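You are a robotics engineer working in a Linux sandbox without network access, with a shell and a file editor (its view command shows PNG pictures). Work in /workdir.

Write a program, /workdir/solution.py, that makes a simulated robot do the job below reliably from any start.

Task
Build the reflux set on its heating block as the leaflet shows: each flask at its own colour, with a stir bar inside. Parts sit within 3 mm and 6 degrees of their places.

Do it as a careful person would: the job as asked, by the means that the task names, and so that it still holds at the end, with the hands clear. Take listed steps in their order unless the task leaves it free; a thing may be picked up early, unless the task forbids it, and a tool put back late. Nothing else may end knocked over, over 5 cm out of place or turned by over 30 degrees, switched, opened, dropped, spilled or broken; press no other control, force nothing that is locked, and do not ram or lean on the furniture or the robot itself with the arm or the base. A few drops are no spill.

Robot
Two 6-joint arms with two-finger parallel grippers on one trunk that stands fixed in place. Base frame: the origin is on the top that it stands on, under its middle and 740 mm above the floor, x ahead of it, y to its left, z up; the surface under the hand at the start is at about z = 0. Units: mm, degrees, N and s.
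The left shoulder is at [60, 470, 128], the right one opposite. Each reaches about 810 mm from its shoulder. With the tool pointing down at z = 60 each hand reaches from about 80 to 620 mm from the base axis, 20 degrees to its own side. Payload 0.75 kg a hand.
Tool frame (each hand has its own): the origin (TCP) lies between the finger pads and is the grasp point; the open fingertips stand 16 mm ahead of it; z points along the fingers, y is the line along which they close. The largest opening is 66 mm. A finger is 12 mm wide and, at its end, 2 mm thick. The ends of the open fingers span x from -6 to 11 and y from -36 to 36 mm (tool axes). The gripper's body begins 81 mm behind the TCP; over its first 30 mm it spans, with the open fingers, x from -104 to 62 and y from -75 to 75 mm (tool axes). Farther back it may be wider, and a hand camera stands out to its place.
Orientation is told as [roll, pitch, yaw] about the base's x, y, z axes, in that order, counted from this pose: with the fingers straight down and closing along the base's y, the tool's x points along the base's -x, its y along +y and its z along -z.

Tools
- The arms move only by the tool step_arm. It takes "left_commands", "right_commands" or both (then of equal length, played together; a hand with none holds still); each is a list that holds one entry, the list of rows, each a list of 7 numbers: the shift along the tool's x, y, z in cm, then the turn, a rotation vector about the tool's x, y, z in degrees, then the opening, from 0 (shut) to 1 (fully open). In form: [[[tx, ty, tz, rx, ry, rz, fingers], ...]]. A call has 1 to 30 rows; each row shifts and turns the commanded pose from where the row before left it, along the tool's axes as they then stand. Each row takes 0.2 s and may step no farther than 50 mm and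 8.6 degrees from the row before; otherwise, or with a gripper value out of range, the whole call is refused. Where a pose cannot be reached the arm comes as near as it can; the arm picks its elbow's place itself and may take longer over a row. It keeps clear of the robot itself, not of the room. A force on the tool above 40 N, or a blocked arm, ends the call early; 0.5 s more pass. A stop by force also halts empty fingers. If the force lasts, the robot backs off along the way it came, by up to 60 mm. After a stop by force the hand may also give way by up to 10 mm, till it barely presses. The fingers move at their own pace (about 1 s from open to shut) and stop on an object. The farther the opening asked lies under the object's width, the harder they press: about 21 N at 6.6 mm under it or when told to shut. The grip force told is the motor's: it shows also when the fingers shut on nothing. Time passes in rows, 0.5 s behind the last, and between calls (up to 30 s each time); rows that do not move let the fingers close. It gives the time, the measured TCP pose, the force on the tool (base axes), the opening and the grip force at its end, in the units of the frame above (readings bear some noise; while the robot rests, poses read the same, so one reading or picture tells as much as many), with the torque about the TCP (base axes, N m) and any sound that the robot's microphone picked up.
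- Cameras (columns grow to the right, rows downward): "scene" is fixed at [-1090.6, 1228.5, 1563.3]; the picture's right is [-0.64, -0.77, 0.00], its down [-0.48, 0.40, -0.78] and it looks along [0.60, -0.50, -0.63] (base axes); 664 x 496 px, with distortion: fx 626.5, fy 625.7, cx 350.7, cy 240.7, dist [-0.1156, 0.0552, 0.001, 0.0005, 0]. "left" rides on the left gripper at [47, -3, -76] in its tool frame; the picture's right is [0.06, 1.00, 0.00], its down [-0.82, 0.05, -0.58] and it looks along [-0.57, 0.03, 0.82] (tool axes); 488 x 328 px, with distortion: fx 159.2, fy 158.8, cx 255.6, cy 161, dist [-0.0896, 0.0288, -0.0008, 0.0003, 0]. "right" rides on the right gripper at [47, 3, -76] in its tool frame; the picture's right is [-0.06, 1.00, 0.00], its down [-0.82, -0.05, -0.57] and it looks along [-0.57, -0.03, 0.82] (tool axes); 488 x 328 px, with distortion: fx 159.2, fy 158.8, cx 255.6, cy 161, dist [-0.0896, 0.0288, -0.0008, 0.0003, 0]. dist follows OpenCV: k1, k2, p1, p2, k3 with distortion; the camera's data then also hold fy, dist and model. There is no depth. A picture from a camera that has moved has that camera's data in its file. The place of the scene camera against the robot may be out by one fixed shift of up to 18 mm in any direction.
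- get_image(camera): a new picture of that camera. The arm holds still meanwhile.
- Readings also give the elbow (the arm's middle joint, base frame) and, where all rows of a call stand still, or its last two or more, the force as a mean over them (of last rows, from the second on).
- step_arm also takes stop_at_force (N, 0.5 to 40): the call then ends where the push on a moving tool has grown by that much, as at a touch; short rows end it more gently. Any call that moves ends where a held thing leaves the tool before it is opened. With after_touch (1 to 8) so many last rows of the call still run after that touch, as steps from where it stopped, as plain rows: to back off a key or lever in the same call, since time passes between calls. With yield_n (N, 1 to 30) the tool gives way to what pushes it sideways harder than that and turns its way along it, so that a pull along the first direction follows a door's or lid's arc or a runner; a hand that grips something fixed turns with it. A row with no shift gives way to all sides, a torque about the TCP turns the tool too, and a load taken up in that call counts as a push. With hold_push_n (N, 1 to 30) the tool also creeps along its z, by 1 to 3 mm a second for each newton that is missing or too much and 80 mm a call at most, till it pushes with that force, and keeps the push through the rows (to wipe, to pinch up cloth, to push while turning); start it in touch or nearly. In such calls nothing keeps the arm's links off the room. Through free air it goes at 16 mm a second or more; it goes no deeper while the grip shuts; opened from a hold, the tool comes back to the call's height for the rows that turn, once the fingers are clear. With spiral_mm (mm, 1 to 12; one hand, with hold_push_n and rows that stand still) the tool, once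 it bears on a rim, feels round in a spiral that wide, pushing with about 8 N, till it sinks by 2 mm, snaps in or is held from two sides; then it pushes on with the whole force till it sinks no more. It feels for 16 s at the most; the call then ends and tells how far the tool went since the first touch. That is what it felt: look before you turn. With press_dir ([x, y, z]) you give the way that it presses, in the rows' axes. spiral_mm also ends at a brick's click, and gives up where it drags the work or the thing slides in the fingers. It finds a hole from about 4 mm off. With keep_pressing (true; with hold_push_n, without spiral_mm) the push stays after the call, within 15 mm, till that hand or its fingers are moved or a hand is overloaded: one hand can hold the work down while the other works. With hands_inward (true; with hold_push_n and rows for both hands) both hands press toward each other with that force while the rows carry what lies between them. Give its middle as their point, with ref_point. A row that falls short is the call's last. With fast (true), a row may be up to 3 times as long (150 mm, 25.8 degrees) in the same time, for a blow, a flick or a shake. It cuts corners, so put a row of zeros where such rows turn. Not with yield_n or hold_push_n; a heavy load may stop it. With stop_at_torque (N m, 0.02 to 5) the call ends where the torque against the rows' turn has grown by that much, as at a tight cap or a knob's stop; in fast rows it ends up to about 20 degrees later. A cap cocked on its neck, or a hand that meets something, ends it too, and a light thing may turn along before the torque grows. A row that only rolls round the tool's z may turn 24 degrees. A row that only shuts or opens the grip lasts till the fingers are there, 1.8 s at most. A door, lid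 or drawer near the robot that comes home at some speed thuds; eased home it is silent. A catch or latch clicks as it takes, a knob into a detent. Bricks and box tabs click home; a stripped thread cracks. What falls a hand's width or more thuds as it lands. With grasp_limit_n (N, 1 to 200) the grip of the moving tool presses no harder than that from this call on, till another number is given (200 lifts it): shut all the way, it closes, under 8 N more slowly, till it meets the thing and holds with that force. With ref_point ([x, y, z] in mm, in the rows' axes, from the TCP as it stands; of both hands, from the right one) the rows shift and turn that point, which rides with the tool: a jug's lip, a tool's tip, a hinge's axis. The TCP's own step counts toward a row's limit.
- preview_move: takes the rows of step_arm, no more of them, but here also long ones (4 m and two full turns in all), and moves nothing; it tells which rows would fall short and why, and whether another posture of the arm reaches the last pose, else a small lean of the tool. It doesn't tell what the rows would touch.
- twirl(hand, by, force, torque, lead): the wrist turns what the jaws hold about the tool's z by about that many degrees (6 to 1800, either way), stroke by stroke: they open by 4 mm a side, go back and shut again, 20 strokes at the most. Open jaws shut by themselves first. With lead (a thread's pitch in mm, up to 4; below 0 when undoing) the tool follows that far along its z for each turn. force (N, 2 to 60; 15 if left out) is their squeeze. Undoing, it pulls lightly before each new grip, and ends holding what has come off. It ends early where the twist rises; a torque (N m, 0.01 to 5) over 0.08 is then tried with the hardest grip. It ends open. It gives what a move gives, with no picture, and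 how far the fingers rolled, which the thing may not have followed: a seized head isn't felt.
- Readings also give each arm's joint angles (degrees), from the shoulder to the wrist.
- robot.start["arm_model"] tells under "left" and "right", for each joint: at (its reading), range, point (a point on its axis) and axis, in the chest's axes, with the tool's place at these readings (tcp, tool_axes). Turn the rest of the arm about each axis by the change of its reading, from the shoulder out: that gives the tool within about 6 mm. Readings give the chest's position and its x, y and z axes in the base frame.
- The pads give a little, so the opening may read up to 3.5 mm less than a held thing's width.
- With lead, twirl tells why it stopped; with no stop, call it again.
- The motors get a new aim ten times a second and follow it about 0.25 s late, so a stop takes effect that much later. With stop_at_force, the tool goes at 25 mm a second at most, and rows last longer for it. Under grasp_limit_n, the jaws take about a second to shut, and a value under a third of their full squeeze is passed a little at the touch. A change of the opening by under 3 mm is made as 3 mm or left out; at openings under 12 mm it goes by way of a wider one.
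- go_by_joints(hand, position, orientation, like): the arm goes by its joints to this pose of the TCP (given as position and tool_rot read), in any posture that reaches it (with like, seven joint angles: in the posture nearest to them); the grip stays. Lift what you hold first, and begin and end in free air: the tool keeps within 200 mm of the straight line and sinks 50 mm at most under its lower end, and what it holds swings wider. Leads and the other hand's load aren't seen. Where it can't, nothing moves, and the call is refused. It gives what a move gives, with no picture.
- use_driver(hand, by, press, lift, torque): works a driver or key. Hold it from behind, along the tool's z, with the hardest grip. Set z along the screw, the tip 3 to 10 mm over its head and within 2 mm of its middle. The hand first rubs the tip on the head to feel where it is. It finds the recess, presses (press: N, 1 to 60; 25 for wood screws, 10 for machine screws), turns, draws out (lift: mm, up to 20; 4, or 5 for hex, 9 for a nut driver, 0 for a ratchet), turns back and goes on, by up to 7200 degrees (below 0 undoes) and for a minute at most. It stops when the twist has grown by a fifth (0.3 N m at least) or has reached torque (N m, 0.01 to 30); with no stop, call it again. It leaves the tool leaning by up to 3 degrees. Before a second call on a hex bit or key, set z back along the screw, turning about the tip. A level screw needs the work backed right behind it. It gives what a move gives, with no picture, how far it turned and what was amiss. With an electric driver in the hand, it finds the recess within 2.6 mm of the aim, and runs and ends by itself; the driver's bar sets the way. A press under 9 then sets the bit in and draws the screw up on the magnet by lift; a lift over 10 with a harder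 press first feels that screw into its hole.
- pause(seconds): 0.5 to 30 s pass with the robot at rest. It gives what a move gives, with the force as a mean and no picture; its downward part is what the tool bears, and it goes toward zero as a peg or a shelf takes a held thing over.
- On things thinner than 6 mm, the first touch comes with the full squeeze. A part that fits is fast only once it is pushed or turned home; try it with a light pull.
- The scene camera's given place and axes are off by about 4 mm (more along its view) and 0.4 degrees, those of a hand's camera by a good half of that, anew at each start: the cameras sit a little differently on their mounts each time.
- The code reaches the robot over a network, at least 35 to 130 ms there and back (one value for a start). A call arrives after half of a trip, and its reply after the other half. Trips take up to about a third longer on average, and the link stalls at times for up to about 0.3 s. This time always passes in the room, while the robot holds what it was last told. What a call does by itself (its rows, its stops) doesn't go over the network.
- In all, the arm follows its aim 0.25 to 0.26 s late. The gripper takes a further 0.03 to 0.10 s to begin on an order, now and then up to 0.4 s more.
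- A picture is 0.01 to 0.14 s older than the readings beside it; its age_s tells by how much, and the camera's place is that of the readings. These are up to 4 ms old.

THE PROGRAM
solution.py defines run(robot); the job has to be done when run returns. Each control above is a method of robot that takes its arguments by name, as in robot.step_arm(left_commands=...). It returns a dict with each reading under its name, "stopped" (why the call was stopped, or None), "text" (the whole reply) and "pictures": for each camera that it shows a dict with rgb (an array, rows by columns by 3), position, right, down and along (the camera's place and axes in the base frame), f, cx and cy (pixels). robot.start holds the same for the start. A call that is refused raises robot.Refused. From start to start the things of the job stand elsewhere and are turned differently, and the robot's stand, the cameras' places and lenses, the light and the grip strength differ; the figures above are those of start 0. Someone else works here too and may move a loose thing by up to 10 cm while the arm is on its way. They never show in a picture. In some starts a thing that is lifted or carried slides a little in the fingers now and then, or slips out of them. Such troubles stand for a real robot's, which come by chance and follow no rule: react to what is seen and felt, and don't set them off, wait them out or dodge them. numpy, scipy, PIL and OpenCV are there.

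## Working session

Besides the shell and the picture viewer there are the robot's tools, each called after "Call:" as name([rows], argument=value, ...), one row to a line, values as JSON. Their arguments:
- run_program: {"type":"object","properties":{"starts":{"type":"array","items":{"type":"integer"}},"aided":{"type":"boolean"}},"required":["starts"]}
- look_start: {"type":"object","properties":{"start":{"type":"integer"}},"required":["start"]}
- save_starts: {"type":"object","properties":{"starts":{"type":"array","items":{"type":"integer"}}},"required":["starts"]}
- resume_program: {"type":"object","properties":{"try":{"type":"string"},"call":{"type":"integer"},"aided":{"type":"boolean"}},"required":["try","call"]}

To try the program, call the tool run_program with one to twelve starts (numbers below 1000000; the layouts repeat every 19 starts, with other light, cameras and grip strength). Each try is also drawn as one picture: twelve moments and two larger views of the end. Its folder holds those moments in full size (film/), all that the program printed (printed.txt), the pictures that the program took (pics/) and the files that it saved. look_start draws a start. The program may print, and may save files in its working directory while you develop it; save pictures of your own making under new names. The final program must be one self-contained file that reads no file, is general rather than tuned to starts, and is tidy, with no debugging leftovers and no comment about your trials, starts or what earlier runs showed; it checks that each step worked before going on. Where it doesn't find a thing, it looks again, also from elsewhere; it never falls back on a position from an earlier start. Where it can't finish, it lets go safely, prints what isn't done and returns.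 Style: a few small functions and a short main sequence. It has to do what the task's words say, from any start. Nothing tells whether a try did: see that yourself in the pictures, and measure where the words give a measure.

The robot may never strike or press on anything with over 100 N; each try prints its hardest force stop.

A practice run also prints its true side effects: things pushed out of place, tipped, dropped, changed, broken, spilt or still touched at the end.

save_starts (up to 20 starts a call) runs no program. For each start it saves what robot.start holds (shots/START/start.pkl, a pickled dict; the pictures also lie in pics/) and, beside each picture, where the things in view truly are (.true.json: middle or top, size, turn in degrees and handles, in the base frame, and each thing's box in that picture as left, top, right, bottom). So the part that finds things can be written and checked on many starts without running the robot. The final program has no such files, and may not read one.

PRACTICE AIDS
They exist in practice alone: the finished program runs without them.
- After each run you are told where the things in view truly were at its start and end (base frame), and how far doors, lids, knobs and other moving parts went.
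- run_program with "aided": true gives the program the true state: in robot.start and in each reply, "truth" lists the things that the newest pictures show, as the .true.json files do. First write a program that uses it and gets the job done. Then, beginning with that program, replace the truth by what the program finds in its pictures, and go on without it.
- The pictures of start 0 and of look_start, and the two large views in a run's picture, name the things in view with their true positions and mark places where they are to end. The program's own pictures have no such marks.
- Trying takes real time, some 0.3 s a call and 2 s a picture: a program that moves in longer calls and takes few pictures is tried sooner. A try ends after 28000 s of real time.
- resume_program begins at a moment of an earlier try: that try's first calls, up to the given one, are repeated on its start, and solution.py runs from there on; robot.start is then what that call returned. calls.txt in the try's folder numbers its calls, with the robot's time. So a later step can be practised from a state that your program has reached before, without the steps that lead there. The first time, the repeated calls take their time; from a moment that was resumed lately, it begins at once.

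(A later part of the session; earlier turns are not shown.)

```bash
cd /workdir && cat src/e_plan.py src/f_find.py
```

```text
# ---------------------------------------------------------------- keeping clear of things

def box(frame, low, high):
    """A solid: the way into its own frame, its half sizes and the radius of its upright edges."""
    return inv(frame @ pose(np.add(low, high) / 2)), np.subtract(high, low) / 2, 0


def drum(frame, low, high, radius):
    return inv(frame @ shift(Z, (low + high) / 2)), np.array([0, 0, (high - low) / 2]), radius


def distance(solids, points):
    """How far points are outside the nearest solid, up to 150 mm."""
    flat = np.float32(points).reshape(-1, 3)
    nearest = np.full(len(flat), 150, np.float32)
    for inward, half, radius in solids:
        x, y, z = np.abs(np.float32(inward[:3, :3]) @ flat.T + np.float32(inward[:3, 3:])) - np.float32(half)[:, None]
        around = np.sqrt(x.clip(0) ** 2 + y.clip(0) ** 2) + np.maximum(x, y).clip(None, 0) - radius
        nearest = np.minimum(nearest, np.sqrt(around.clip(0) ** 2 + z.clip(0) ** 2) + np.maximum(around, z).clip(None, 0))
    return nearest.reshape(np.shape(points)[:-1])


def hand_balls(opening):
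    """The gripper as balls (x, y, z, radius) in the tool frame."""
    slices = [(14.5, -4.5, 6.5, 1.5), (8, -3.5, 7.5, 2.5), (0, -3, 8, 4), (-10, -4, 10, 6), (-22, -5, 11, 9),
              (-40, -8, 14, 13), (-62, -10, 14, 15)]
    fingers = [(x, side * (opening / 2 + r), z, r) for z, low, high, r in slices for x in np.linspace(low, high, 3)
               for side in (1, -1)]
    rail = [(x, y, -87, 17) for x in (-10, 10) for y in range(-66, 67, 22)]
    body = [(-6, 0, z, 42) for z in (-125, -160, -200)]
    return np.array(fingers + rail + body + [(-55, 0, -118, 30), (-85, 0, -118, 30), (53, 0, -83, 14), (38, 0, -100, 18)])


ROBOT = [drum(np.eye(4), 0, 55, 62), drum(np.eye(4), 0, 125, 50), drum(pose(100 * Z, -22 * Y), 0, 700, 35),
         *(drum(pose(shoulder(side) * (1, 1, 0)), 0, high, r) for side in (1, -1) for high, r in ((20, 120), (190, 75)))]
APPROACH = 45
FOREARM_BALLS = np.array([(x, 0, 0, 40) for x in range(40, 301, 43)])


def arm_balls(arm, joints, opening=None):
    """Centres and radii of balls that cover the forearm and the hand: as it is, or empty with a given opening."""
    _, fore, tool = arm.links(joints)
    hand = hand_balls(arm.gap if opening is None else opening)
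    if arm.load and opening is None:
        balls = arm.load.kind.balls
        hand = np.r_[hand, np.c_[carry(arm.grip, balls[:, :3]), balls[:, 3]]]
    centres = np.concatenate([carry(tool, hand[:, :3]), carry(fore, FOREARM_BALLS[:, :3])], -2)
    return centres, np.r_[hand[:, 3], FOREARM_BALLS[:, 3]]


def arm_solids(arm, tool):
    """Solids round the fingers, the hand and the forearm at a tool pose."""
    fore = arm.links(arm.solve(tool))[1]
    return [box(tool, (-12, -45, -75), (16, 45, 16)), box(tool, (-115, -85, -240), (68, 85, -70)), drum(fore @ spin(Y, 90), 0, 340, 45)]


def room(arm, joints, solids, opening=None):
    """The gap between the arm and the solids or the table in each posture; fingertips may go down to the table."""
    gaps = np.full(joints.shape[:-1], -99.0)
    valid = ((joints > JOINT_LOW - 3) & (joints < JOINT_HIGH + 3)).all(-1)
    if valid.any():
        centres, radii = arm_balls(arm, joints[valid], opening)
        gaps[valid] = (np.minimum(distance(solids, centres), centres[..., 2] + 10 * (radii < 8)) - radii).min(-1)
    return gaps


def strain(joints):
    """A cost that grows as joints near the ends of their ranges."""
    margin = np.minimum(joints - JOINT_LOW, JOINT_HIGH - joints)
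    return ((1 - margin / 15).clip(0) ** 2).sum(-1) + 99 * (margin < 0).any(-1)


def effort(start, goal):
    return norm((goal - start) * (1, 1, 0.8, 0.5, 0.5, 0.35), axis=-1)


def ways_out(arm, joints):
    """No waypoint, or one that is raised and drawn back from a posture."""
    tool = arm.links(joints)[2]
    inward = unit((shoulder(arm.side) - tool[:3, 3]) * (1, 1, 0))
    outs = arm.solve(np.array([pose(up * Z + pull * inward) @ tool @ shift(Z, -back) for up, pull, back in
                               ((40, 0, 0), (90, 0, 0), (30, 0, 50), (100, 40, 60), (170, 30, 0), (220, 100, 0))]))
    return [[]] + [[out] for out in outs if strain(out) < 50]


def ways_round(arm, goal):
    """No waypoint, or one high above the middle of the way, with the hand turned to any side."""
    place = (arm.tool + arm.links(goal)[2])[:3, 3] / 2
    turns = spin(Z, np.arange(0, 360, 30)) @ pose(turn=turn_of(arm.tool))
    overs = arm.solve(np.concatenate([pose((*place[:2], z)) @ turns for z in (190, 300)]))
    return [[], [parking(arm)]] + [[over] for over in overs if strain(over) < 50]


def travel(arm, goal, solids):
    """Goes to the joint angles by a short way that keeps high and well clear, and keeps a flask upright."""
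    def roughness(a, b):
        key = (*a, *b)
        if key not in known:
            way = np.linspace(a, b, int(effort(a, b) / 1.2) + 3)
            away = np.array([effort(start, way), effort(way, goal)])
            wanted, gaps = np.minimum(25, (ends[:, None] + 1.2 * away).min(0)), room(arm, way, solids)
            low = (np.minimum(85, 4 * away.min(0)) - room(arm, way, [])).clip(0).max()
            tilt = (tilt_of(arm.links(way)[2] @ arm.grip).max() - tilt_of(arm.tool @ arm.grip)).clip(0) if spills else 0
            barred = (gaps < np.minimum(wanted, 10) - 4).any() or tilt > 28
            known[key] = 1e4 * barred + 6 * (wanted - gaps).clip(0).max() + low + 2 * tilt
        return known[key]

    start, known, best = arm.joints, {}, (1e4, None)
    ends, spills = room(arm, np.array([start, goal]), solids), bool(arm.load) and arm.load.kind in FLASKS.values()
    paths = [np.array([start, *first, *between, *last, goal])
             for first, between, last in product(ways_out(arm, start), ways_round(arm, goal), ways_out(arm, goal))]
    for cost, path in sorted(((effort(p[:-1], p[1:]).sum() + 10 * len(p), p) for p in paths), key=lambda pair: pair[0]):
        for a, b in zip(path, path[1:]):
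            cost += roughness(a, b) if cost < best[0] else 0
        best = min(best, (cost, path), key=lambda pair: pair[0])
    if best[1] is None:
        raise Failed(f"the {arm.name} arm has no clear way")
    for corner in best[1][1:]:
        arm.follow([corner])


def back_off(arm, solids):
    """Draws the hand back or up, whichever leaves more room, unless it is in free air."""
    if room(arm, arm.joints[None], solids)[0] < 15:
        back = np.maximum(-arm.tool[:3, 2], (-1, -1, 0.1))
        tools = pose(np.multiply.outer(np.linspace(0.15, 1, 7), APPROACH * unit(np.array([back, back + Z, Z])))) @ arm.tool
        crowding = (15 - room(arm, arm.solve(tools), solids)).clip(0) ** 2
        arm.slide(tools[-1, (crowding.sum(0) * (1, 1.3, 1.3)).argmin()], 12)


def parking(arm):
    return arm.solve(pose((280, 470 * arm.side, 260)) @ leaning(0, 20))


def combinations(*axes):
    return np.array(list(product(*axes)), float).T


def viewpoint(arm, point, solids, earlier=(), ranges=(50, 85, 130), leans=(0, 18, 36), along=np.zeros(3)):
    """Joint angles for a near, clear look at a point: along a given line, or unlike the earlier views."""
    heading, lean, away = combinations(range(0, 360, 15), leans, ranges)
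    tools = pose(point) @ leaning(heading, lean) @ pose(np.outer(away + 76, (0.2, 0, -1)) + (-47, 0, 76))
    joints, eyes = arm.solve(tools), at(tools, (47, 0, -76))
    sights = unit(eyes - point)
    cost = effort(arm.joints, joints) / 60 + strain(joints) + (away - ranges[0]) / 70 - 8 * np.abs(sights @ along)
    cost += 2 * (distance(solids, point + sights[:, None] * np.arange(35, 130, 10)[:, None]).min(1) < 4)
    for view in earlier:
        apart = np.degrees(np.arccos((sights @ unit(view.camera[:3, 3] - point)).clip(-1, 1)))
        cost += 4 * (1 - apart / 45).clip(0) ** 2
    gaps = room(arm, joints, solids)
    cost += (25 - gaps).clip(0) / 10 + 99 * (gaps < 14)
    if cost.min() > 50:
        raise Failed(f"the {arm.name} hand cannot look there")
    return joints[cost.argmin()]


# ---------------------------------------------------------------- searching the table

CELL = 2.5
TABLE = (-75, -490), (630, 605)


def cells_of(low, high, z):
    x, y = np.meshgrid(np.arange(low[0], high[0], CELL), np.arange(low[1], high[1], CELL), indexing="ij")
    return np.stack([x, y, np.full_like(x, z)], -1)


def mosaic(views, cells, look):
    """A map of how strongly the views show a look at a grid of points; near and steep views count most."""
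    total, weight = np.zeros(cells.shape[:2]), np.full(cells.shape[:2], 0.03)
    for view in views:
        eye = view.camera[:3, 3]
        near = np.ix_(np.abs(cells[:, 0, 0] - eye[0]) < 330, np.abs(cells[0, :, 1] - eye[1]) < 330)
        if cells[near].size:
            colour, clear = view.sample(view.project(cells[near]))
            away = norm(eye - cells[near], axis=-1)
            share = clear * (eye[2] - cells[near][..., 2]).clip(0) / away * (100 / (away + 150)) ** 2
            total[near] += share * showing(colour, look)
            weight[near] += share
    return np.float32(total / weight)


def find_plate(name, views, height, half, holes, yaws, solids):
    """The pose of a bright rectangle with dark holes (y, radius) that lies level at a height, clear of the solids."""
    cells = cells_of(*TABLE, height)
    level, free = mosaic(views, cells, "bright"), distance(solids, cells - Z) > 10
    reach = CELL * (int(max(half) / CELL) + 8)
    around, best = cells_of((-reach, -reach), (reach + 1, reach + 1), 0), (0.1, None)
    for yaw in yaws:
        points = around @ spin(Z, yaw)[:3, :3]
        outside = (np.abs(points[..., :2]) - half).max(-1)
        dark = np.any([norm(points - y * Y, axis=-1) < r for y, r in holes], axis=0)
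        bright, rim = (outside < 0) & ~dark, (outside > 0) & (outside < 10)
        scores = [cv2.filter2D(level, -1, bright / bright.sum() - other / other.sum()) for other in (rim, dark) if other.any()]
        score = np.min(scores, axis=0) * 0.5 + np.mean(scores, axis=0) * 0.5
        score = (score * free).ravel()
        if score.max() > best[0]:
            best = (score.max(), pose(cells.reshape(-1, 3)[score.argmax()] * (1, 1, 0), yaw * Z))
    if best[1] is None:
        raise Failed(f"the {name} was not found")
    return best[1]


def stand(frame, length, height):
    return [box(frame, (-28, -length / 2, 0), (28, length / 2, 4)), box(frame, (-21, -length / 2, 0), (21, length / 2, height))]


def find_fixtures(views, block):
    """Solids for the block, the leaflet and the stands, the stir bar stand's holes, and the condensers in their stand."""
    solids = ROBOT + [box(block, *corners) for corners in BLOCK_BULK]
    leaflet = find_plate("leaflet", views, 9, (9, 210), [], range(-30, 31), solids + [box(block, (-700, -900, 0), (70, 900, 50))])
    solids.append(box(leaflet @ pose((-7, 0, 4), 29 * Y), (0, -214, -20), (150, 214, 300)))
    tubes = find_plate("guard tube stand", views, 34, (21, 94), [(-66, 7), (-22, 7), (22, 7)], range(0, 360, 2), solids)
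    solids += stand(tubes, 188, 34)
    bars = find_plate("stir bar stand", views, 14, (20, 66), [(-40, 5), (0, 5), (40, 5)], range(0, 180, 2), solids)
    solids += stand(bars, 132, 14)
    racked = search(CONDENSER, 3, views, solids, [], CONDENSER.stances[1:])
    if len(racked) < 2:
        raise Failed("the condenser stand was not found")
    one, other = max(product(*2 * [[part.middle * (1, 1, 0) for part in racked]]), key=lambda pair: norm(pair[0] - pair[1]))
    x, y, _ = one - other
    solids += stand(pose((one + other) / 2, np.degrees(np.arctan2(-x, y)) * Z), 287 - min(np.hypot(x, y), 110), 30)
    return solids, carry(bars, np.array([(0, y, 14) for y in (-40, 0, 40)])), racked


def best_views(views, point, solids, count=6):
    """The nearest views that show a point freely."""
    def cost(view):
        clear = view.sample(view.project(point + 12 * np.array([[X, -X, Y, -Y, Z, -Z]])))[1].mean()
        far = norm(view.camera[:3, 3] - point) + 600 * (1 - clear)
        return far if far > 500 else far + 500 * view.hidden(point[None], solids, 12)[0]
    costs = [cost(view) for view in views]
    return [views[k] for k in np.argsort(costs)[:count] if costs[k] < 500]


def spots(views, cells, look, size, solids):
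    """(strength, point) for patches of about a size that show a look more than most of their surroundings."""
    level = cv2.GaussianBlur(mosaic(views, cells, look), (0, 0), size / 4 / CELL)
    ring = at(spin(Z, np.arange(0, 360, 30)), (size * 0.7 + 10) / CELL * X)[:, :2]
    score = level - np.sort([np.roll(level, np.int32(np.rint(step)), (0, 1)) for step in ring], axis=0)[-4]
    peaks = (score == maximum_filter(score, 9)) & (score > 0.02) & (distance(solids, cells) > 2)
    return list(zip(score[peaks], cells[peaks]))


def is_plugged(views, socket):
    level = mosaic(views, cells_of(socket - 10, socket + 11, socket[2]), "bright")
    return np.median(level) - level[3:6, 3:6].mean() < 0.42


def is_buried(part, solids):
    balls = part.kind.balls
    return (distance(solids, carry(part.frame, balls[:, :3])) < balls[:, 3] / 4 - 1).any()


def search(kind, count, views, solids, sockets, stances=None):
    """Up to count parts of a kind that the views show on the table, clear of the solids, the surest first."""
    leads, found = [], []
    for stance in stances or kind.stances:
        if stance.look == "socket":
            seen = [(0, socket) for socket in sockets if is_plugged(views, socket)]
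        else:
            cells = cells_of(*TABLE, stance.foot + stance.z * np.cos(np.radians(stance.tilt)))
            seen = spots(views, cells, stance.look, 10 if stance.look == "dark" else kind.width, solids)
        seen = sorted(seen, key=lambda pair: -pair[0])[:count + (11 if stance.tilt == 0 else 5)]
        leads += [(rank, stance, spot) for rank, (_, spot) in enumerate(seen)]
    for rank, stance, spot in sorted(leads, key=lambda lead: lead[0]):
        if rank >= count and sum(part.share > 1.2 * part.stance.sure for part in found) >= count:
            break
        near = best_views(views, spot, solids)
        if len(near) > 1:
            part = Part(kind, *lock_on(kind, stance, spot, near, solids, 4 + kind.radius(stance.z)))
            rivals = [other for other in found if distance(other.solids(), part.middle) < 2]
            if part.share > max([stance.sure] + [other.share for other in rivals]) and not (stance.tilt and is_buried(part, solids)):
                found = [other for other in found if other not in rivals] + [part]
    return sorted(found, key=lambda part: part.stance.sure - part.share)[:count]
```

```bash
cd /workdir && cat src/g_job.py src/h_hands.py
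```

```text
# ---------------------------------------------------------------- what is known of the table

UNSEEN = ROBOT + [box(np.eye(4), (-150, -600, 0), (700, 600, 140)), box(np.eye(4), (480, -600, 0), (700, 600, 280))]
PATCHES = (300, 70), (450, 70), (450, 250), (430, 430), (280, 450), (300, 260), (160, 330), (10, 270), (30, 140), (160, 130)
COUNTS = {**dict.fromkeys(FLASKS.values(), 1), THERMOMETER: 1, CONDENSER: 3, TUBE: 3, BAR: 3}


class Bench:
    """The arms, the fixed things, and the parts: loose, built in, or lost near a last known pose."""

    def __init__(self, robot):
        self.arms = [Arm(robot, "left", 1), Arm(robot, "right", -1)]
        self.block, self.fixtures, self.sockets, self.surveys = None, UNSEEN, [], 0
        self.loose, self.built, self.lost = [], [], []

    def other(self, arm):
        return self.arms[arm is self.arms[0]]

    def missing(self, kind):
        return COUNTS[kind] - sum(part.kind is kind for part in self.loose + self.built)

    def lose(self, part):
        self.loose = [other for other in self.loose if other is not part]
        self.lost.append(part)

    def things(self, without=None):
        return self.fixtures + [solid for part in self.loose + self.built if part is not without for solid in part.solids()]

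    def solids(self, arm):
        """All that an arm has to keep clear of, with the ground on which a lost part may stand."""
        other = self.other(arm)
        unseen = [drum(pose(part.middle * (1, 1, 0)), 0, 70, 120) for part in self.lost]
        load = Part(other.load.kind, other.tool @ other.grip).solids() if other.load else []
        return self.things() + unseen + arm_solids(other, other.tool) + load

    def park(self, arm):
        if effort(arm.joints, parking(arm)) > 5:
            travel(arm, parking(arm), self.solids(arm))

    def go(self, arm, joints):
        self.park(self.other(arm))
        travel(arm, joints, self.solids(arm))

    def peer(self, arm, point, count=1, earlier=(), **options):
        """Views of a point, from directions unlike one another and unlike those of the earlier views."""
        self.park(self.other(arm))
        views = []
        for _ in range(count):
            self.go(arm, viewpoint(arm, point, self.solids(arm), [*earlier, *views], **options))
            views.append(arm.look())
        return views


def sight_block(bench, arm):
    """Views of the block from many sides, with its pose in each."""
    views = []
    for x, y in product((270, 170, 370), (50, -70, 170)):
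        views += bench.peer(arm, np.array([x, y, BLOCK_TOP]), ranges=(160, 200), leans=(0, 15))
        frame = find_block(views[-1])
        if frame is not None:
            break
    else:
        raise Failed("the block was not found")
    sightings = [(views[-1], frame)]
    for k in range(16):
        point = at(frame, (0, (-40, 30)[k % 2], BLOCK_TOP))
        views += bench.peer(arm, point, earlier=views, ranges=(120, 150, 190), leans=(-20, 0, 20, 35, 50))
        seen = find_block(views[-1])
        if seen is not None:
            sightings.append((views[-1], seen))
        if len(sightings) == 9:
            return sightings
    raise Failed(f"the {arm.name} camera does not see the block well")


def survey(bench, arm):
    """Views of the arm's half of the table and of where parts were lost on it; each survey stands a little elsewhere."""
    aside, views = at(spin(Z, 70 * bench.surveys), 25 * X) * (bench.surveys > 1), []
    bench.surveys += 1
    lost = [(part.middle * (1, 1, 0), 4) for part in bench.lost if part.middle[1] * arm.side > -100]
    for point, count in lost + [((x, y * arm.side, 0), 2) for x, y in PATCHES]:
        with suppress(Failed):
            views += bench.peer(arm, aside + point + 20 * Z, count, ranges=(170, 210, 250), leans=(0, 15, 30))
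    return views


def take_stock(bench, views):
    """Forgets the loose parts that the views do not show in their places, and finds those that are missing."""
    for part in list(bench.loose):
        others = bench.things(without=part)
        near = best_views(views, part.middle, others)
        if len(near) > 2 and fit(part.kind, part.frame, near, stance_slack(part.frame), others)[1] < part.kind.sure / 2:
            print("  gone", part.kind.name, part.middle)  #D
            bench.loose.remove(part)
    known = len(bench.loose)  #D
    for kind in filter(bench.missing, COUNTS):
        bench.loose += search(kind, bench.missing(kind), views, bench.things(), bench.sockets)
    for part in bench.loose[known:]: print("  loose", part.kind.name, part.middle, "%.0f %.2f" % (tilt_of(part.frame), part.share))  #D


def restock(bench):
    """Searches the table, twice if need be, for parts that are missing."""
    for _ in range(2):
        if any(map(bench.missing, COUNTS)):
            take_stock(bench, [view for arm in bench.arms for view in survey(bench, arm)])
    bench.lost = []


def explore(bench):
    """Calibrates the arms on the block and finds everything else on the table."""
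    sightings, views = [], []
    for arm in bench.arms:
        sightings += sight_block(bench, arm)
        views += survey(bench, arm)
    bench.block = calibrate(bench.arms, sightings)
    views += [view for view, _ in sightings]
    for view in views:
        view.correct()
    try:
        bench.fixtures, bench.sockets, bench.loose = find_fixtures(views, bench.block)
    except Failed:
        views += [view for arm in bench.arms for view in survey(bench, arm)]
        bench.fixtures, bench.sockets, bench.loose = find_fixtures(views, bench.block)
    take_stock(bench, views)
    restock(bench)


# ---------------------------------------------------------------- choosing a grasp

HEADINGS = np.arange(0, 360, 10)
DETOUR, NEVER = 20, 99  # the costs of having to set a part aside and take it anew, and of what cannot be done
Grasp = namedtuple("Grasp", "cost hold opening tool frame", defaults=[None] * 4)


def awkwardness(arm, tools, moves, solids, opening):
    """A cost for each tool pose, from how tight it is there and after each (rise, step back)."""
    joints = arm.solve(np.array([shift(Z, rise) @ tools @ shift(Z, -back) for rise, back in moves]))
    costs = strain(joints).max(0)
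    gaps = room(arm, joints[:, costs < NEVER], solids, opening).min(0)
    costs[costs < NEVER] += ((12 - gaps).clip(0) / 4) ** 2 + NEVER * (gaps < 1)
    return costs


def placings(arm, grip, width, frame, solids):
    """Tool poses that bring a part, held so, to a pose, and their costs."""
    tools = frame @ spin(Z, HEADINGS) @ inv(grip)
    return tools, awkwardness(arm, tools, ((0, 0), (0, 20), (0, APPROACH), (20, 0), (45, 0)), solids, width + 14)


def takings(part, hold):
    """Tool poses that take a hold of a part, the part's pose for each, and costs for slant and for a shallow bite."""
    tilt, (x, y, _) = tilt_of(part.frame), part.frame[:3, 2]
    frames = pose(part.frame[:3, 3]) @ spin(Z, np.degrees(np.arctan2(y, x))) @ spin(Y, tilt)
    frames = frames @ spin(Z, HEADINGS if tilt < 60 else np.arange(-36, 37, 12))
    if part.kind is BAR and tilt > 60:
        frames = np.concatenate([frames, frames @ pose(BAR.length * Z, 180 * Y)])
    tools = frames @ hold.tool
    tips = carry(tools, np.array([(x, y * (hold.width / 2 + 4), 16) for x in (-5, 8) for y in (1, -1)]))
    back = (-tips[..., 2].min(1)).clip(0) / (-tools[:, 2, 2]).clip(0.1)
    costs = 1.5 * (hold.bite + back - 12.5).clip(0) ** 2 + NEVER * (hold.bite + back > 17) + 10 * np.abs(tools[:, 2, 1])
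    hand = hand_balls(hold.width)
    pinched = (distance(part.solids(), carry(tools, hand[:, :3])) - hand[:, 3]).min(1) < -1.5
    return tools @ shift(Z, -back), frames, costs + NEVER * pinched


def best_grasp(bench, arm, part, seat):
    """The best way to take a part, if possible so that it can be brought straight to its seat."""
    best, others = Grasp(NEVER), bench.things(without=part)
    for hold in part.kind.holds:
        tools, frames, costs = takings(part, hold)
        joints = arm.solve(tools)
        costs += hold.cost + effort(arm.joints, joints) / 200
        hopeful = costs + strain(joints) < best.cost
        if not hopeful.any():
            continue
        tools, frames, costs, joints = tools[hopeful], frames[hopeful], costs[hopeful], joints[hopeful]
        places, placing = placings(arm, inv(hold.tool), hold.width, seat.frame, others)
        costs += (placing + effort(joints[:, None], arm.solve(places)) / 150).min(1).clip(0, DETOUR)
        for spare, extra in ((26, 0), (14, 0.5), (8, 2)):
            moves = (0, 0), (0, 20), (0, APPROACH), (15, 0), (35, 0)
            total = costs + extra + awkwardness(arm, tools, moves, others, hold.width + spare)
            k = total.argmin()
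            if total[k] < best.cost:
                best = Grasp(total[k], hold, hold.width + spare, tools[k], frames[k])
    return best
```

```bash
cd /workdir && cat src/i_moves.py src/j_main.py
```

```text
# ---------------------------------------------------------------- picking

def measure(bench, part, views):
    """Finds a loose part anew in close views, near the place where it was."""
    kind, stance, others = part.kind, part.stance, bench.things(without=part)
    frame, share = fit(kind, part.frame, views, stance_slack(part.frame), others)
    print(f"   measure {share:.2f} moved {Part(kind, frame).middle - part.middle}")  #D
    if share < 1.3 * stance.sure:
        again = lock_on(kind, stance, at(part.frame, stance.z * Z), views, others, 16)
        frame, share = max((frame, share), again, key=lambda pair: pair[1])
        print(f"   again {share:.2f} moved {Part(kind, frame).middle - part.middle}")  #D
    if share < stance.sure:
        bench.lose(part)
        raise Failed(f"the {kind.name} is no longer where it was")
    part.frame = frame


def reach_for(bench, arm, part, seat):
    """Looks at a part closely and brings the open fingers round it. Gives the grasp."""
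    kind, others = part.kind, bench.things(without=part)
    arm.opening = OPEN
    sight = {"leans": (35, 50), "ranges": (80, 110, 150)} if tilt_of(part.frame) < 30 else {"leans": (-15, 5, 25)}
    views = bench.peer(arm, part.middle, 2, **sight)
    measure(bench, part, views)
    grasp = best_grasp(bench, arm, part, seat)
    if grasp.cost >= NEVER:
        raise Failed(f"the {kind.name} cannot be gripped")
    print(f"   grasp {grasp.cost:.1f} w {grasp.hold.width}/{grasp.opening} lean {180 - tilt_of(grasp.hold.tool):.0f} {grasp.tool[:3, 2]} view {len(LOG['views'])}")  #D
    arm.fingers(grasp.opening)
    bench.go(arm, arm.solve(grasp.tool @ shift(Z, -APPROACH)))
    arm.slide(grasp.tool @ shift(Z, -24))
    last, slack = arm.look(), stance_slack(grasp.frame)
    print(f"   last {fit(kind, grasp.frame, [last], slack, others)[1]:.2f}", end="")  #D
    if fit(kind, grasp.frame, [last], slack, others)[1] < kind.sure / 2:
        raise Failed(f"the {kind.name} is not in front of the fingers")
    part.frame = fit(kind, grasp.frame, views + [last], slack, others)[0]
    tool = part.frame @ inv(grasp.frame) @ grasp.tool
    beyond = 1.3 if kind is BAR else 0  # a stir bar is only safe in fingertips that have come right down to the table
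    arm.close_in(tool, grasp.hold.bite * Z, tool[:3, 2], (14, 6, -beyond))
    if (inv(tool) @ arm.tool)[2, 3] < beyond - 0.7:
        arm.close_in(tool, grasp.hold.bite * Z, tool[:3, 2], (-beyond - 0.3,))
    return grasp._replace(tool=tool)


def check_hold(arm):
    if arm.gap < SHUT:
        raise Failed(f"the {arm.load.kind.name} has left the fingers")


def measure_grip(arm, views):
    """Finds how the load sits in the fingers, from views placed in the tool's frame. One view tells little of its depth."""
    kind, pads = arm.load.kind, shift(Z, arm.hold.bite)
    fingers = [box(shift(Y, side * (arm.gap / 2 + 6)), (-6, -6, -60), (11, 6, 16)) for side in (1, -1)]
    loose, tight = (3, 0.5, 3, 0.3, 5, 0.3), (1, 0.3, 1, 0.2, 2, 0.2)
    grip, share = fit(kind, arm.grip, views, loose if len(views) > 1 else tight, fingers, pads)
    print(f"   grip{len(views)} {share:.2f} {grip[:3, 3] - arm.grip[:3, 3]} {turn_of(grip @ inv(arm.grip))[1]:.1f}", end="")  #D
    if share < 0.6:
        frames = pads @ spin(Y, np.arange(-24, 25, 6)) @ inv(pads) @ arm.grip
        axis = arm.grip[:3, 2]
        shifts = combinations(np.arange(-kind.length // 3, 11, 2), range(-8, 9, 2)).T @ [axis, np.cross(axis, Y)]
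        slid = best_fit(kind, likeliest(kind, frames, shifts, views, 1.6)[:3], views, loose, fingers, pads)
        print(f" slid {slid[1]:.2f} {slid[0][:3, 3] - arm.grip[:3, 3]} {turn_of(slid[0] @ inv(arm.grip))[1]:.1f}", end="")  #D
        if slid[1] > max(0.45, share + 0.15) and (len(views) > 1 or norm((slid[0] - grip) @ inv(grip) @ pads[:, 3]) > 7):
            grip = slid[0]
            print(" TAKEN", end="")  #D
    print()  #D
    arm.grip = grip


def pick(bench, arm, part, seat):
    """Grips a part and lifts it, farther if it slides down in the fingers."""
    grasp = reach_for(bench, arm, part, seat)
    arm.fingers(0)
    arm.hold, error = grasp.hold, inv(arm.tool) @ grasp.tool
    print(f" err {error[:3, 3]} {turn_of(error)} gap {arm.gap}")  #D
    if not -4.5 < arm.gap - arm.hold.width < 3:
        arm.fingers(grasp.opening)
        raise Failed(f"the fingers did not get hold of the {part.kind.name}")
    bench.loose.remove(part)
    arm.load, arm.grip = part, pose(error[:3, 3] * (1, 0, 1), turn_of(error) * Y) @ inv(grasp.tool) @ part.frame
    for _ in range(3):
        arm.slide(shift(Z, 35) @ arm.tool, 10)
        check_hold(arm)
        if part.kind is not BAR:
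            measure_grip(arm, [arm.look().from_hand()])
        if (arm.tool @ arm.grip - part.frame)[2, 3] > 27:
            break


# ---------------------------------------------------------------- placing

HOVER = 30


class Seat:
    """A place in the set: what belongs there, the part that bears it, its foot's point in that part, and its depth."""

    def __init__(self, kind, host, point, depth):
        self.kind, self.host, self.point, self.depth = kind, host, point, depth

    @property
    def frame(self):
        return pose(at(self.host.frame, self.point))


def upright_at(arm, point):
    """The tool pose that stands the load's foot on a point, with the hand on the side where it is now."""
    return pose(point, turn_of(arm.tool @ arm.grip) * Z) @ inv(arm.grip)


def hover(bench, arm, seat):
    """Brings the load over its seat, looking at that from both sides on the way. Gives the views."""
    tools, costs = placings(arm, arm.grip, arm.hold.width, seat.frame, bench.things())
    joints = arm.solve(shift(Z, seat.depth + HOVER) @ tools)
    costs += effort(arm.joints, joints) / 150
    if costs.min() >= NEVER:
        raise Failed(f"the {seat.kind.name} cannot be brought to its place")
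    best = costs.argmin()
    free = (room(arm, joints, bench.things()) > 8) & (strain(joints) < 2) & (effort(joints, joints[best]) < 45)
    sides = [[k % len(free) for k in range(best + 4 * side, best, -side) if free[k % len(free)]] for side in (1, -1)]
    print(f"   place {costs.min():.1f} {tools[best][:3, 2]} {joints[best].round()} view {len(LOG['views'])}")  #D
    views = []
    for k in sorted((side[0] for side in sides if side), key=lambda k: effort(arm.joints, joints[k])) + [best]:
        bench.go(arm, joints[k])
        views.append(arm.look())
    return views


def side_view(bench, arm, seat):
    """The other hand's view of the load and its seat, along the line on which the fingers close; none if it cannot get there."""
    helper, seated = bench.other(arm), upright_at(arm, at(seat.frame, 0 * Z))
    solids = bench.solids(helper) + arm_solids(arm, seated) + arm_solids(arm, seated @ shift(Z, -APPROACH))
    try:
        joints = viewpoint(helper, at(seat.frame, (seat.depth + 15) * Z), solids, leans=(35, 50, 65), along=arm.tool[:3, 1])
        travel(helper, joints, solids)
    except Failed:
        print("   no side view")  #D
        return []
    return [helper.look()]


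def take_aim(bench, arm, seat, views):
    """Measures the seat in the hand's own views, and the load against the seat with both cameras. Gives the seat's point."""
    host, sides = seat.host, side_view(bench, arm, seat)
    views.append(arm.look())
    check_hold(arm)
    others = bench.things(without=host)[len(bench.fixtures):] + Part(seat.kind, arm.tool @ arm.grip).solids()
    frame, share = fit(host.kind, host.frame, views, (1.5, 1.5, 0.5, 0.2, 0.2, 0.2), others)
    print(f"   host {share:.2f} moved {at(frame, seat.point) - at(host.frame, seat.point)}", end="")  #D
    for k, side in enumerate(sides):
        seen, share = fit(host.kind, frame, [side], (2, 2, 2, 0.1, 0.1, 0.1), others)
        print(f" side {share:.2f} off {at(seen, seat.point) - at(frame, seat.point)} from {inv(arm.tool)[:3, :3] @ (side.camera[:3, 3] - at(frame, seat.point))}", end="")  #D
        sides[k] = side.moved(inv(arm.tool) @ frame @ inv(seen))
    print()  #D
    measure_grip(arm, [views[-1].from_hand(), *sides])
    return at(frame, seat.point)


def insert(bench, arm, seat):
    """Lowers the load into its seat; where it stays on the rim, lifts it, looks again and tries a little to one side."""
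    kind, views, planned = seat.kind, hover(bench, arm, seat), arm.grip
    for forward, sideways in ((0, 0), (0, 0), (1.3, 0), (-1.3, 0), (0, 1.2), (0, -1.2), (2.6, 0), (-2.6, 0)):
        target = take_aim(bench, arm, seat, views)
        if norm((arm.grip - planned) @ (0, 0, 60, 1)) + norm((arm.grip - planned)[:3, 3]) > 14:
            views, planned = hover(bench, arm, seat), arm.grip
            continue
        ahead = unit(np.cross(arm.tool[:3, 1], Z))
        tool = upright_at(arm, target + forward * ahead + sideways * np.cross(Z, ahead))
        arm.slide(shift(Z, seat.depth + 14) @ tool)
        arm.close_in(shift(Z, seat.depth) @ tool, arm.grip[:3, 3], -Z, (10, 6.5, 3.5))
        height = (arm.tool - tool)[2, 3]
        arm.lower(height + (0 if kind is BAR else 8), 8 if kind in FLASKS.values() else 5)
        print(f"   left {(arm.tool - tool) @ arm.grip[:, 3]}")  #D
        arm.look()  #D
        if (arm.tool - tool)[2, 3] < max(seat.depth / 3, 2):
            return
        arm.slide(shift(Z, seat.depth + 22) @ tool)
    raise Failed(f"the {kind.name} does not go into its place")


def let_go(bench, arm):
    """Opens the fingers and draws them clear. Gives the part, with the pose in which it was left."""
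    part, arm.load = arm.load, None
    part.frame = arm.tool @ arm.grip
    arm.fingers(arm.hold.width + 14)
    back_off(arm, bench.solids(arm) + ([] if part.kind is BAR else part.solids()))
    return part


def free_spot(bench, arm, seat):
    """A tool pose that lays the load, as flat as the hand allows, on a free spot from which it is easily taken for its seat."""
    kind, best, things = arm.load.kind, (3 * NEVER, None), bench.things()
    spots = combinations(range(100, 481, 30), range(-400, 431, 30), [15]).T
    spots = spots[np.argsort(norm(spots - at(arm.tool, 0 * Z), axis=1) / 12 - distance(things, spots).clip(0, 110))]
    tilt, foot = kind.stances[0][:2]
    resting = pose((-kind.length / 2 * np.sin(np.radians(tilt)), 0, foot), tilt * Y)
    for tried, (slant, spot, heading) in enumerate(product((0, 10, 20, 35), spots[:24:3], range(0, 360, 45))):
        frame = pose(spot * (1, 1, 0)) @ spin(Z, heading) @ resting
        tools, costs = placings(arm, arm.grip, arm.hold.width, shift(Z, -slant / 5) @ frame @ spin(Y, -slant), things)
        costs += 10 * np.abs(tools[:, 2, 1]) + effort(arm.joints, arm.solve(tools)) / 150
        if costs.min() < min(NEVER, best[0]):
            onward = min(best_grasp(bench, other, Part(kind, frame), seat).cost for other in bench.arms)
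            best = min(best, (costs.min() + onward, tools[costs.argmin()]), key=lambda pair: pair[0])
        if best[0] < 6 + tried / 3:
            break
    if best[1] is None:
        raise Failed(f"there is no free spot for the {kind.name}")
    return best[1]


def set_aside(bench, arm, seat):
    tool = free_spot(bench, arm, seat)
    print(f"   aside {Part(seat.kind, tool @ arm.grip).middle} {tool[:3, 2]}")  #D
    bench.go(arm, arm.solve(shift(Z, 40) @ tool))
    arm.slide(shift(Z, 10) @ tool)
    arm.lower(16, 3)
    bench.loose.append(let_go(bench, arm))


# ---------------------------------------------------------------- checking

def shows_bar(bench, arm, flask):
    """Whether a stir bar shows as a dark spot on a flask's floor, seen down the neck from above or a little aslant."""
    rings = carry(spin(Z, np.arange(0, 360, 15)), np.array([(8.8, 0, 68), *((r, 0, 48) for r in (0, 1.5, 3, 4.2))]))
    for aside in ((0, 0), (17, 0), (0, 17), (-17, 0), (0, -17)):
        view, = bench.peer(arm, at(flask.frame, (*aside, 68)), leans=(-11.3,), ranges=(50, 75))
        frame, share = fit(flask.kind, flask.frame, [view], (2, 2, 0.3, 0.1, 0.1, 0.1))
        level = view.sample(view.project(carry(frame, rings)))[0].mean(2)
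        print(f"   shade {level[:, 1:].min() / np.median(level[:, 0]):.2f} share {share:.2f}")  #D
        if share > flask.kind.sure and level[:, 1:].min() < 0.4 * np.median(level[:, 0]):
            return True
    return False


def inspect(bench, arm, seat, part):
    """Checks from three sides that a part sits in its seat; if not, it counts as loose or as lost."""
    kind, others = part.kind, bench.things()
    arm.opening = OPEN
    if kind is BAR:
        if not shows_bar(bench, arm, seat.host):
            bench.lose(part)
            raise Failed("the stir bar is not seen in the flask")
        part.frame = seat.host.frame
        return
    left, part.frame = part.frame, seat.frame
    bench.loose.append(part)
    views = [arm.look()]
    views += bench.peer(arm, at(seat.frame, (kind.length - 25) * Z), 2, views, leans=(20, 35, 50))
    frame, share = best_fit(kind, (seat.frame, left), views, (3, 3, 3, 3, 3, 0.1), others)
    error = (frame - seat.frame)[:3, 3]
    print(f"   inspect {share:.2f} foot {error} tilt {tilt_of(frame):.1f}")  #D
    if share < kind.sure or frame[2, 3] - seat.frame[2, 3] > seat.depth + 5:
        part.frame = left
        bench.lose(part)
        raise Failed(f"the {kind.name} is not seen in its place")
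    part.frame = frame
    if abs(error[2]) > 3 or norm(error) > 6 or tilt_of(frame) > 6:
        raise Failed(f"the {kind.name} does not sit right")
    bench.loose.remove(part)


# ---------------------------------------------------------------- the job

def free_hands(bench, seat):
    """Leaves both hands empty and in free air."""
    for arm in bench.arms:
        if arm.load and arm.gap < SHUT:
            bench.lose(let_go(bench, arm))
        back_off(arm, bench.things())
    for arm in bench.arms:
        if arm.load:
            set_aside(bench, arm, seat)


def choose(bench, seat):
    """The arm and the part that are handiest for a seat; what has been tried counts against a pair."""
    def cost(choice):
        arm, part = choice
        far = norm(part.middle - shoulder(arm.side))
        return best_grasp(bench, arm, part, seat).cost + 8 * part.tries.count(arm) + far / 1000

    if bench.lost or not any(part.kind is seat.kind for part in bench.loose):
        restock(bench)
    choices = [(arm, part) for arm in bench.arms for part in bench.loose if part.kind is seat.kind]
    if not choices:
        raise Failed(f"no {seat.kind.name} was found")
    arm, part = min(choices, key=cost)
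    part.tries.append(arm)
    print(f"{arm.robot.t:.0f} {part.kind.name} {arm.name} {part.middle} view {len(LOG['views'])} call {arm.robot.n}")  #D
    return arm, part


def bring(bench, seat):
    """Takes a part of the seat's kind and puts it in, or lays it down better. Gives it once it is in."""
    arm, part = choose(bench, seat)
    pick(bench, arm, part, seat)
    part.tries.clear()
    if placings(arm, arm.grip, arm.hold.width, seat.frame, bench.things())[1].min() > DETOUR:
        return set_aside(bench, arm, seat)
    try:
        insert(bench, arm, seat)
    except Failed:
        arm.fingers(0)
        if arm.gap > SHUT or norm(at(arm.tool, arm.grip[:3, 3]) - at(seat.frame, 0 * Z)) > 100:
            raise
    inspect(bench, arm, seat, let_go(bench, arm))
    bench.built.append(part)
    return part


def install(bench, seat):
    for _ in range(9):
        try:
            free_hands(bench, seat)
            part = bring(bench, seat)
            if part:
                return part
        except Failed as trouble:
            print(f"Trying again, since {trouble}.")
    free_hands(bench, seat)
    raise Failed(f"a {seat.kind.name} could not be built in")


def build(bench):
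    block = Part(BLOCK, bench.block)
    flasks = [install(bench, Seat(FLASKS[colour], block, (0, y, WELL_FLOOR), 16)) for colour, y in WELLS.items()]
    for host in flasks:
        install(bench, Seat(BAR, host, 65 * Z, 3))
    install(bench, Seat(THERMOMETER, block, (0, PROBE_HOLE, 37), 25))
    condensers = [install(bench, Seat(CONDENSER, host, 48 * Z, 20)) for host in flasks]
    for host in condensers:
        install(bench, Seat(TUBE, host, 101 * Z, 19))


def wind_up(bench):
    """Sets down what a hand still holds, takes the hands away and says what is not done."""
    for arm in bench.arms:
        with suppress(Failed, arm.robot.Refused):
            if arm.load:
                arm.lower(300, 5)
                let_go(bench, arm)
            bench.park(arm)
    left = Counter(COUNTS) - Counter(part.kind for part in bench.built)
    print("Not built in: " + ", ".join(f"{count} x {kind.name}" for kind, count in left.items()) if left else "The reflux set is built.")


def run(robot):
    bench = Bench(robot)
    LOG["bench"] = bench  #D
    try:
        explore(bench)
        build(bench)
    except (Failed, robot.Refused) as trouble:
        print(f"Stopped, since {trouble}.")
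    wind_up(bench)
```

```bash
cd /workdir && cat dev/t_low.py; cat dev/x4.py; cat dev/rec.py; ls runs | tail -30; cat dev/fin.py
```

```text
"lateral error (radial, tangential to the shoulder) through close_in and lower"
from dv import *
import sys
R={}
for d in sorted(glob.glob('/workdir/runs/%03d_start*'%int(sys.argv[1]))):
    L=newrun(int(sys.argv[1]),d[-3:]);N=L['notes'];i=0
    while i<len(N):
        if N[i][1]=='lower' and N[i-1][1]=='close' and N[i-1][0]==N[i][0]:
            j=i
            while j<len(N) and N[j][1]=='lower' and N[j][0]==N[i][0]: j+=1
            x=[v for v in L['views'][:N[i][0]] if v['load']][-1];P=np.array([n[3] for n in N[i:j]]);r=unit((P[0]-shoulder(SIDE[x['h']]))*(1,1,0));A=np.array([r,np.cross(Z,r),Z])
            R.setdefault(x['load'][-5:],[]).append((d[-3:],np.array([n[3] for n in N[i-3:i]])@A.T,(P-P[0])@A.T,[n[2] for n in N[i:j]]));i=j
        else: i+=1
for k,r in R.items():
    C=np.array([x[1] for x in r]);print(k,len(r),'close last: mean',C[:,-1].mean(0),'sd',C[:,-1].std(0))
    for m in(1,2,3):
        D=np.array([x[2][m] for x in r if len(x[2])>m+1 and x[2][m][2]<-5*m])
        if len(D): print('   free step',m,len(D),'mean',D.mean(0),'sd',D.std(0))
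    D=np.array([x[2][-1] for x in r]);print('   end',D.mean(0),D.std(0))
for x in R['flask'][:8]+R['meter'][:8]: print(x[0],x[1][-1].round(1),np.round(x[3],1),x[2][1:].round(1).tolist())
print()
for x in R['enser']:
    if x[0] in('240','246','236'): print(x[0],x[1][:,2].round(1),x[1][-1,:2].round(1),np.round(x[3],1),x[2][1:,2].round(1))
from rec import *
def run(robot):
    robot=Rec(robot);t=time.time()
    try: sol.run(robot)
    finally:
        save();print('END t',robot.t,'views',len(LOG['views']),'calls',robot.n,'real %.0f'%(time.time()-t),' '*1500)
"dev recorder: logs views/moves for offline study"
import pickle,time,numpy as np,sol
np.set_printoptions(precision=2,suppress=True,linewidth=190)
LOG=sol.LOG
class Rec:
    def __init__(s,robot): s.r=robot;s.start=robot.start;s.Refused=robot.Refused;s.t=0;s.n=0;s.truth=robot.start.get('truth')
    def __getattr__(s,k):
        f=getattr(s.r,k)
        def g(**kw):
            r=f(**kw);s.n+=1;s.t=r.get('t',s.t);s.last=r
            if r.get('truth'): s.truth=r['truth']
            if k!='get_image' and (r['stopped'] or 'short' in r['text'].split('truth')[0]): print('!!',s.t,r['stopped'],[l for l in r['text'].split('\n') if 'short' in l and 'truth' not in l and 'stir' not in l][:2])
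            return r
        return g
_look=sol.Arm.look
def look(a):
    v=_look(a);v.n=len(LOG['views']);p=a.robot.last['pictures'][a.name]
    LOG['views'].append(dict(h=a.name,motors=a.motors,gap=a.gap,t=a.robot.t,call=a.robot.n,truth=a.robot.last.get('truth'),j={k:x for k,x in p.items() if k!='rgb'},load=a.load and a.load.kind.name,grip=a.grip))
    return v
sol.Arm.look=look
_send=sol.Arm.send
def send(a,aims,*k):
    try: _send(a,aims,*k)
    finally: LOG['moves'].append((a.name,a.robot.t,len(aims),a.aim,a.motors,a.sag.copy(),a.robot.last.get(a.name+'_wrist_force'),a.gap))
sol.Arm.send=send
_adopt=sol.Arm.adopt
def adopt(a,e): _adopt(a,e);LOG['cal_'+a.name]=e.copy()
sol.Arm.adopt=adopt
def note(*a): LOG['notes'].append(a)
def save():
    b=LOG.pop('bench',None)
    if b: LOG.update(block=b.block,fixtures=b.fixtures,built=[(p.kind.name,p.frame) for p in b.built],loose=[(p.kind.name,p.frame) for p in b.loose])
    pickle.dump(LOG,open('log.pkl','wb'))
sol.trace=lambda *a: LOG['notes'].append((len(LOG['views']),*a))
014_start3
015_start3
016_start209
016_start210
016_start211
016_start213
017_start215
017_start216
017_start217
017_start219
017_start220
017_start221
017_start222
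017_start223
017_start224
017_start225
017_start226
017_start227
018_start228
018_start230
018_start231
018_start234
018_start235
018_start236
018_start240
018_start241
018_start243
018_start244
018_start245
018_start246
"final true tilts and retries per run"
import sys,glob,pickle,re,numpy as np
for d in sorted(glob.glob('/workdir/runs/%03d_start*'%int(sys.argv[1]))):
    L=pickle.load(open(d+'/log.pkl','rb'));txt=open(d+'/printed.txt').read();T={}
    for x in L['views'][-4:]:
        for t in x['truth'] or []:
            if t['centre'][2]>66 and 'leaf' not in t['name']: T[(t['name'][:3],round(t['centre'][1]/20))]=t['tilt']
    miss=[m for m in re.findall(r'left \[(.*?)\]',txt) if len(m.split())==4 and float(m.split()[2])>5]
    print(d[-3:],'max tilt',max(T.values(),default=0),'rim misses',len(miss),'tries',txt.count('Trying'),'aside',txt.count('aside'))
```

```bash
cd /workdir/dev && python3 t_low.py 18 2>&1 | cut -c1-260; python3 fin.py 18
```

```text
flask 42 close last: mean [0.05 0.02 0.1 ] sd [0.52 0.6  0.67]
   free step 1 36 mean [-0.03 -0.01 -7.94] sd [0.5  0.49 0.65]
   free step 2 35 mean [  0.99  -0.2  -11.77] sd [0.51 0.73 0.9 ]
   end [  1.54  -0.3  -10.23] [0.64 1.21 3.94]
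r bar 40 close last: mean [-0.06 -0.08 -0.21] sd [0.52 0.43 0.89]
   end [-0.    0.04 -0.37] [0.15 0.39 0.87]
meter 19 close last: mean [-0.32  0.07 -0.08] sd [0.61 0.59 0.76]
   free step 1 8 mean [ 0.05 -0.09 -6.1 ] sd [0.54 0.37 0.72]
   free step 2 9 mean [  0.07  -0.15 -11.83] sd [0.63 0.46 1.28]
   free step 3 9 mean [  0.01  -0.22 -17.79] sd [0.79 0.39 1.92]
   end [  1.49  -0.2  -12.98] [ 0.71  0.83 10.83]
enser 40 close last: mean [-0.14 -0.02 -0.36] sd [0.63 0.62 1.81]
   free step 1 27 mean [-0.07 -0.01 -6.42] sd [0.48 0.27 0.88]
   free step 2 27 mean [ -0.08  -0.09 -12.61] sd [0.68 0.4  1.57]
   free step 3 18 mean [  0.76  -0.22 -16.62] sd [0.81 0.4  1.02]
   end [  1.85  -0.13 -14.36] [1.07 1.01 5.  ]
 tube 33 close last: mean [-0.02 -0.   -0.09] sd [0.37 0.58 1.04]
   free step 1 21 mean [ 0.35  0.13 -6.82] sd [0.4  0.65 0.95]
   free step 2 23 mean [  0.26   0.19 -12.93] sd [0.52 0.63 1.44]
   free step 3 10 mean [  0.42   0.29 -15.75] sd [0.95 0.61 0.56]
   end [  1.36  -0.02 -15.55] [0.98 0.99 1.46]
228 [-0.7  0.5  0.5] [ 8. 16. 24. 28.] [[0.3, -0.8, -9.8], [0.8, -0.6, -11.4], [1.4, -0.5, -11.7]]
228 [-0.4  0.8  0.7] [ 8.  16.  24.  28.2] [[0.8, -0.3, -7.5], [0.8, -0.2, -13.9], [1.9, 0.3, -13.9]]
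228 [0.8 0.2 0.7] [ 8 16] [[1.8, 2.1, -0.3]]
228 [ 0.  -0.  -0.5] [ 8.  15.8 23.6 27. ] [[-0.3, 0.4, -7.8], [0.8, 0.0, -12.0], [1.1, 0.5, -12.1]]
230 [0.5 0.5 0.6] [ 8.  16.  17.7] [[0.2, -2.9, -1.0], [0.3, -4.1, -1.4]]
230 [0.2 0.9 0.8] [ 8.  16.  24.  28.3] [[-0.4, -0.8, -8.1], [1.2, -1.5, -12.0], [2.0, -1.7, -12.3]]
230 [-0.2  0.1 -0.1] [ 8.  16.  24.  27.4] [[-0.5, -0.1, -7.6], [0.5, -0.4, -10.8], [1.1, -0.5, -10.9]]
230 [-0.   0.8  0.3] [ 8 16] [[1.6, -2.2, -0.6]]
228 [ 0.  -0.1 -0.7] [ 6.5 12.6 17.3 21.7 26.9 31.2 33.6] [[0.2, -0.3, -4.8], [0.2, 0.1, -9.1], [0.1, -0.1, -14.4], [0.3, 0.0, -18.6], [0.9, 0.4, -21.0], [1.4, 0.7, -21.0]]
230 [0.  0.3 1. ] [ 6.5 12.5 19.6 26.4 33.4 35.3] [[0.2, 0.0, -7.1], [0.4, 0.2, -13.8], [0.9, -0.2, -20.9], [2.0, -0.2, -22.7], [2.2, -0.3, -22.6]]
231 [-0.8 -0.1 -1.3] [ 6.5 10.7] [[1.9, 1.2, -0.3]]
231 [-0.6 -0.3  0.3] [ 6.5 10.9] [[1.0, 0.8, -0.8]]
231 [-0.3  0.5  1.1] [ 6.5 10.8] [[1.4, 0.7, -0.5]]
231 [-0.5 -0.6 -1.7] [ 6.5 10.1 15.  18.3 22.2 27.5 32.3] [[-0.6, 0.4, -4.9], [-0.9, 0.5, -8.2], [-0.4, 0.3, -12.1], [-0.7, 0.6, -17.4], [-0.5, 0.5, -22.2], [1.3, 0.9, -22.3]]
234 [ 0.4  0.7 -0.2] [ 6.5 11.2 16.4 22.4 28.7 34. ] [[-0.8, -0.0, -5.2], [-0.8, 0.1, -11.2], [-0.8, -0.1, -17.5], [-0.7, -0.3, -22.8], [1.2, -0.7, -22.6]]
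235 [0.4 0.4 0.8] [ 6.5 11.4] [[1.9, -1.4, -0.5]]

236 [ 0.4  0.6 -1.6] [-1.2 -0.7] [ 6.5 12.1 16.2 19.9 23.7 27.3 29. ] [ -4.   -7.8 -11.6 -15.2 -16.8 -16.7]
236 [ 0.8  0.4 -1.4] [-0.1  0.1] [ 6.5 12.5 18.4 24.4 26.9] [ -5.9 -11.8 -14.4 -14.4]
236 [ 0.5  0.5 -0.5] [-0.7  0.1] [ 6.5 12.1] [-0.7]
236 [ 0.8  0.3 -0.6] [-0.1 -0. ] [ 6.5 13.  19.3 24.8 28.6] [ -6.3 -11.8 -15.6 -15.7]
240 [-0.3  0.1  0.6] [0.2 0.2] [ 6.5 13.4 18.9 22.7 25.6] [ -5.5  -9.3 -12.2 -13.5]
240 [-2.8 -0.7  2.6] [1.8 0.3] [ 6.5 10.8 16.9 23.9 30.3] [ -6.1 -13.1 -19.5 -19.1]
240 [ 2.9 -3.2  1.7] [-0.8  0.3] [6.5] []
240 [ 0.4 -1.3 -0.8] [ 0. -1.] [ 6.5 12.2 15.1 16.7] [-2.9 -4.5 -4.4]
240 [-3.1  0.7  3.2] [0.7 0.3] [ 6.5 14.5 22.5 30.5] [ -7.7 -15.4 -15.4]
240 [ 0.3  5.2 -1.2] [0.7 1.8] [ 6.5 12.1 17.7 22.6 28.4] [ -5.5 -10.5 -16.3 -17.6]
240 [-0.6  0.4  0.8] [-0.7  1.7] [ 6.5 12.7 19.7 26.  28.6] [ -7.1 -13.3 -15.9 -16. ]
246 [ 0.1  3.3 -3. ] [-0.2 -0.6] [ 6.5  9.3 12.1 14.3 16.3 18.1] [-2.8 -5.  -7.  -8.8 -9.2]
246 [ 2.5 -3.2 -1.3] [-1.1 -0.4] [ 6.5  9.3 11.1] [-1.8 -2.2]
246 [ 0.5 -1.2 -0.2] [-0.4 -0.2] [ 6.5 11.8 17.2 22.6 28.1] [ -5.4 -10.8 -16.3 -16.1]
246 [-0.9  0.2 -0.5] [ 0.2 -0.7] [ 6.5 12.7 18.5 24.4 28.4] [ -5.8 -11.7 -15.8 -15.4]
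246 [-0.5  0.5 -2.1] [0.1 0. ] [ 6.5 12.4 17.2 22.5 26.1] [ -4.7 -10.1 -13.7 -13.5]
228 max tilt 0 rim misses 1 tries 0 aside 0
230 max tilt 0 rim misses 2 tries 1 aside 1
231 max tilt 0 rim misses 4 tries 0 aside 0
234 max tilt 0 rim misses 0 tries 1 aside 0
235 max tilt 0 rim misses 1 tries 0 aside 0
236 max tilt 0 rim misses 2 tries 0 aside 0
240 max tilt 0 rim misses 5 tries 0 aside 0
241 max tilt 0 rim misses 1 tries 0 aside 0
243 max tilt 0 rim misses 1 tries 0 aside 0
244 max tilt 90 rim misses 1 tries 11 aside 0
245 max tilt 0 rim misses 0 tries 1 aside 0
246 max tilt 0 rim misses 3 tries 0 aside 0
```

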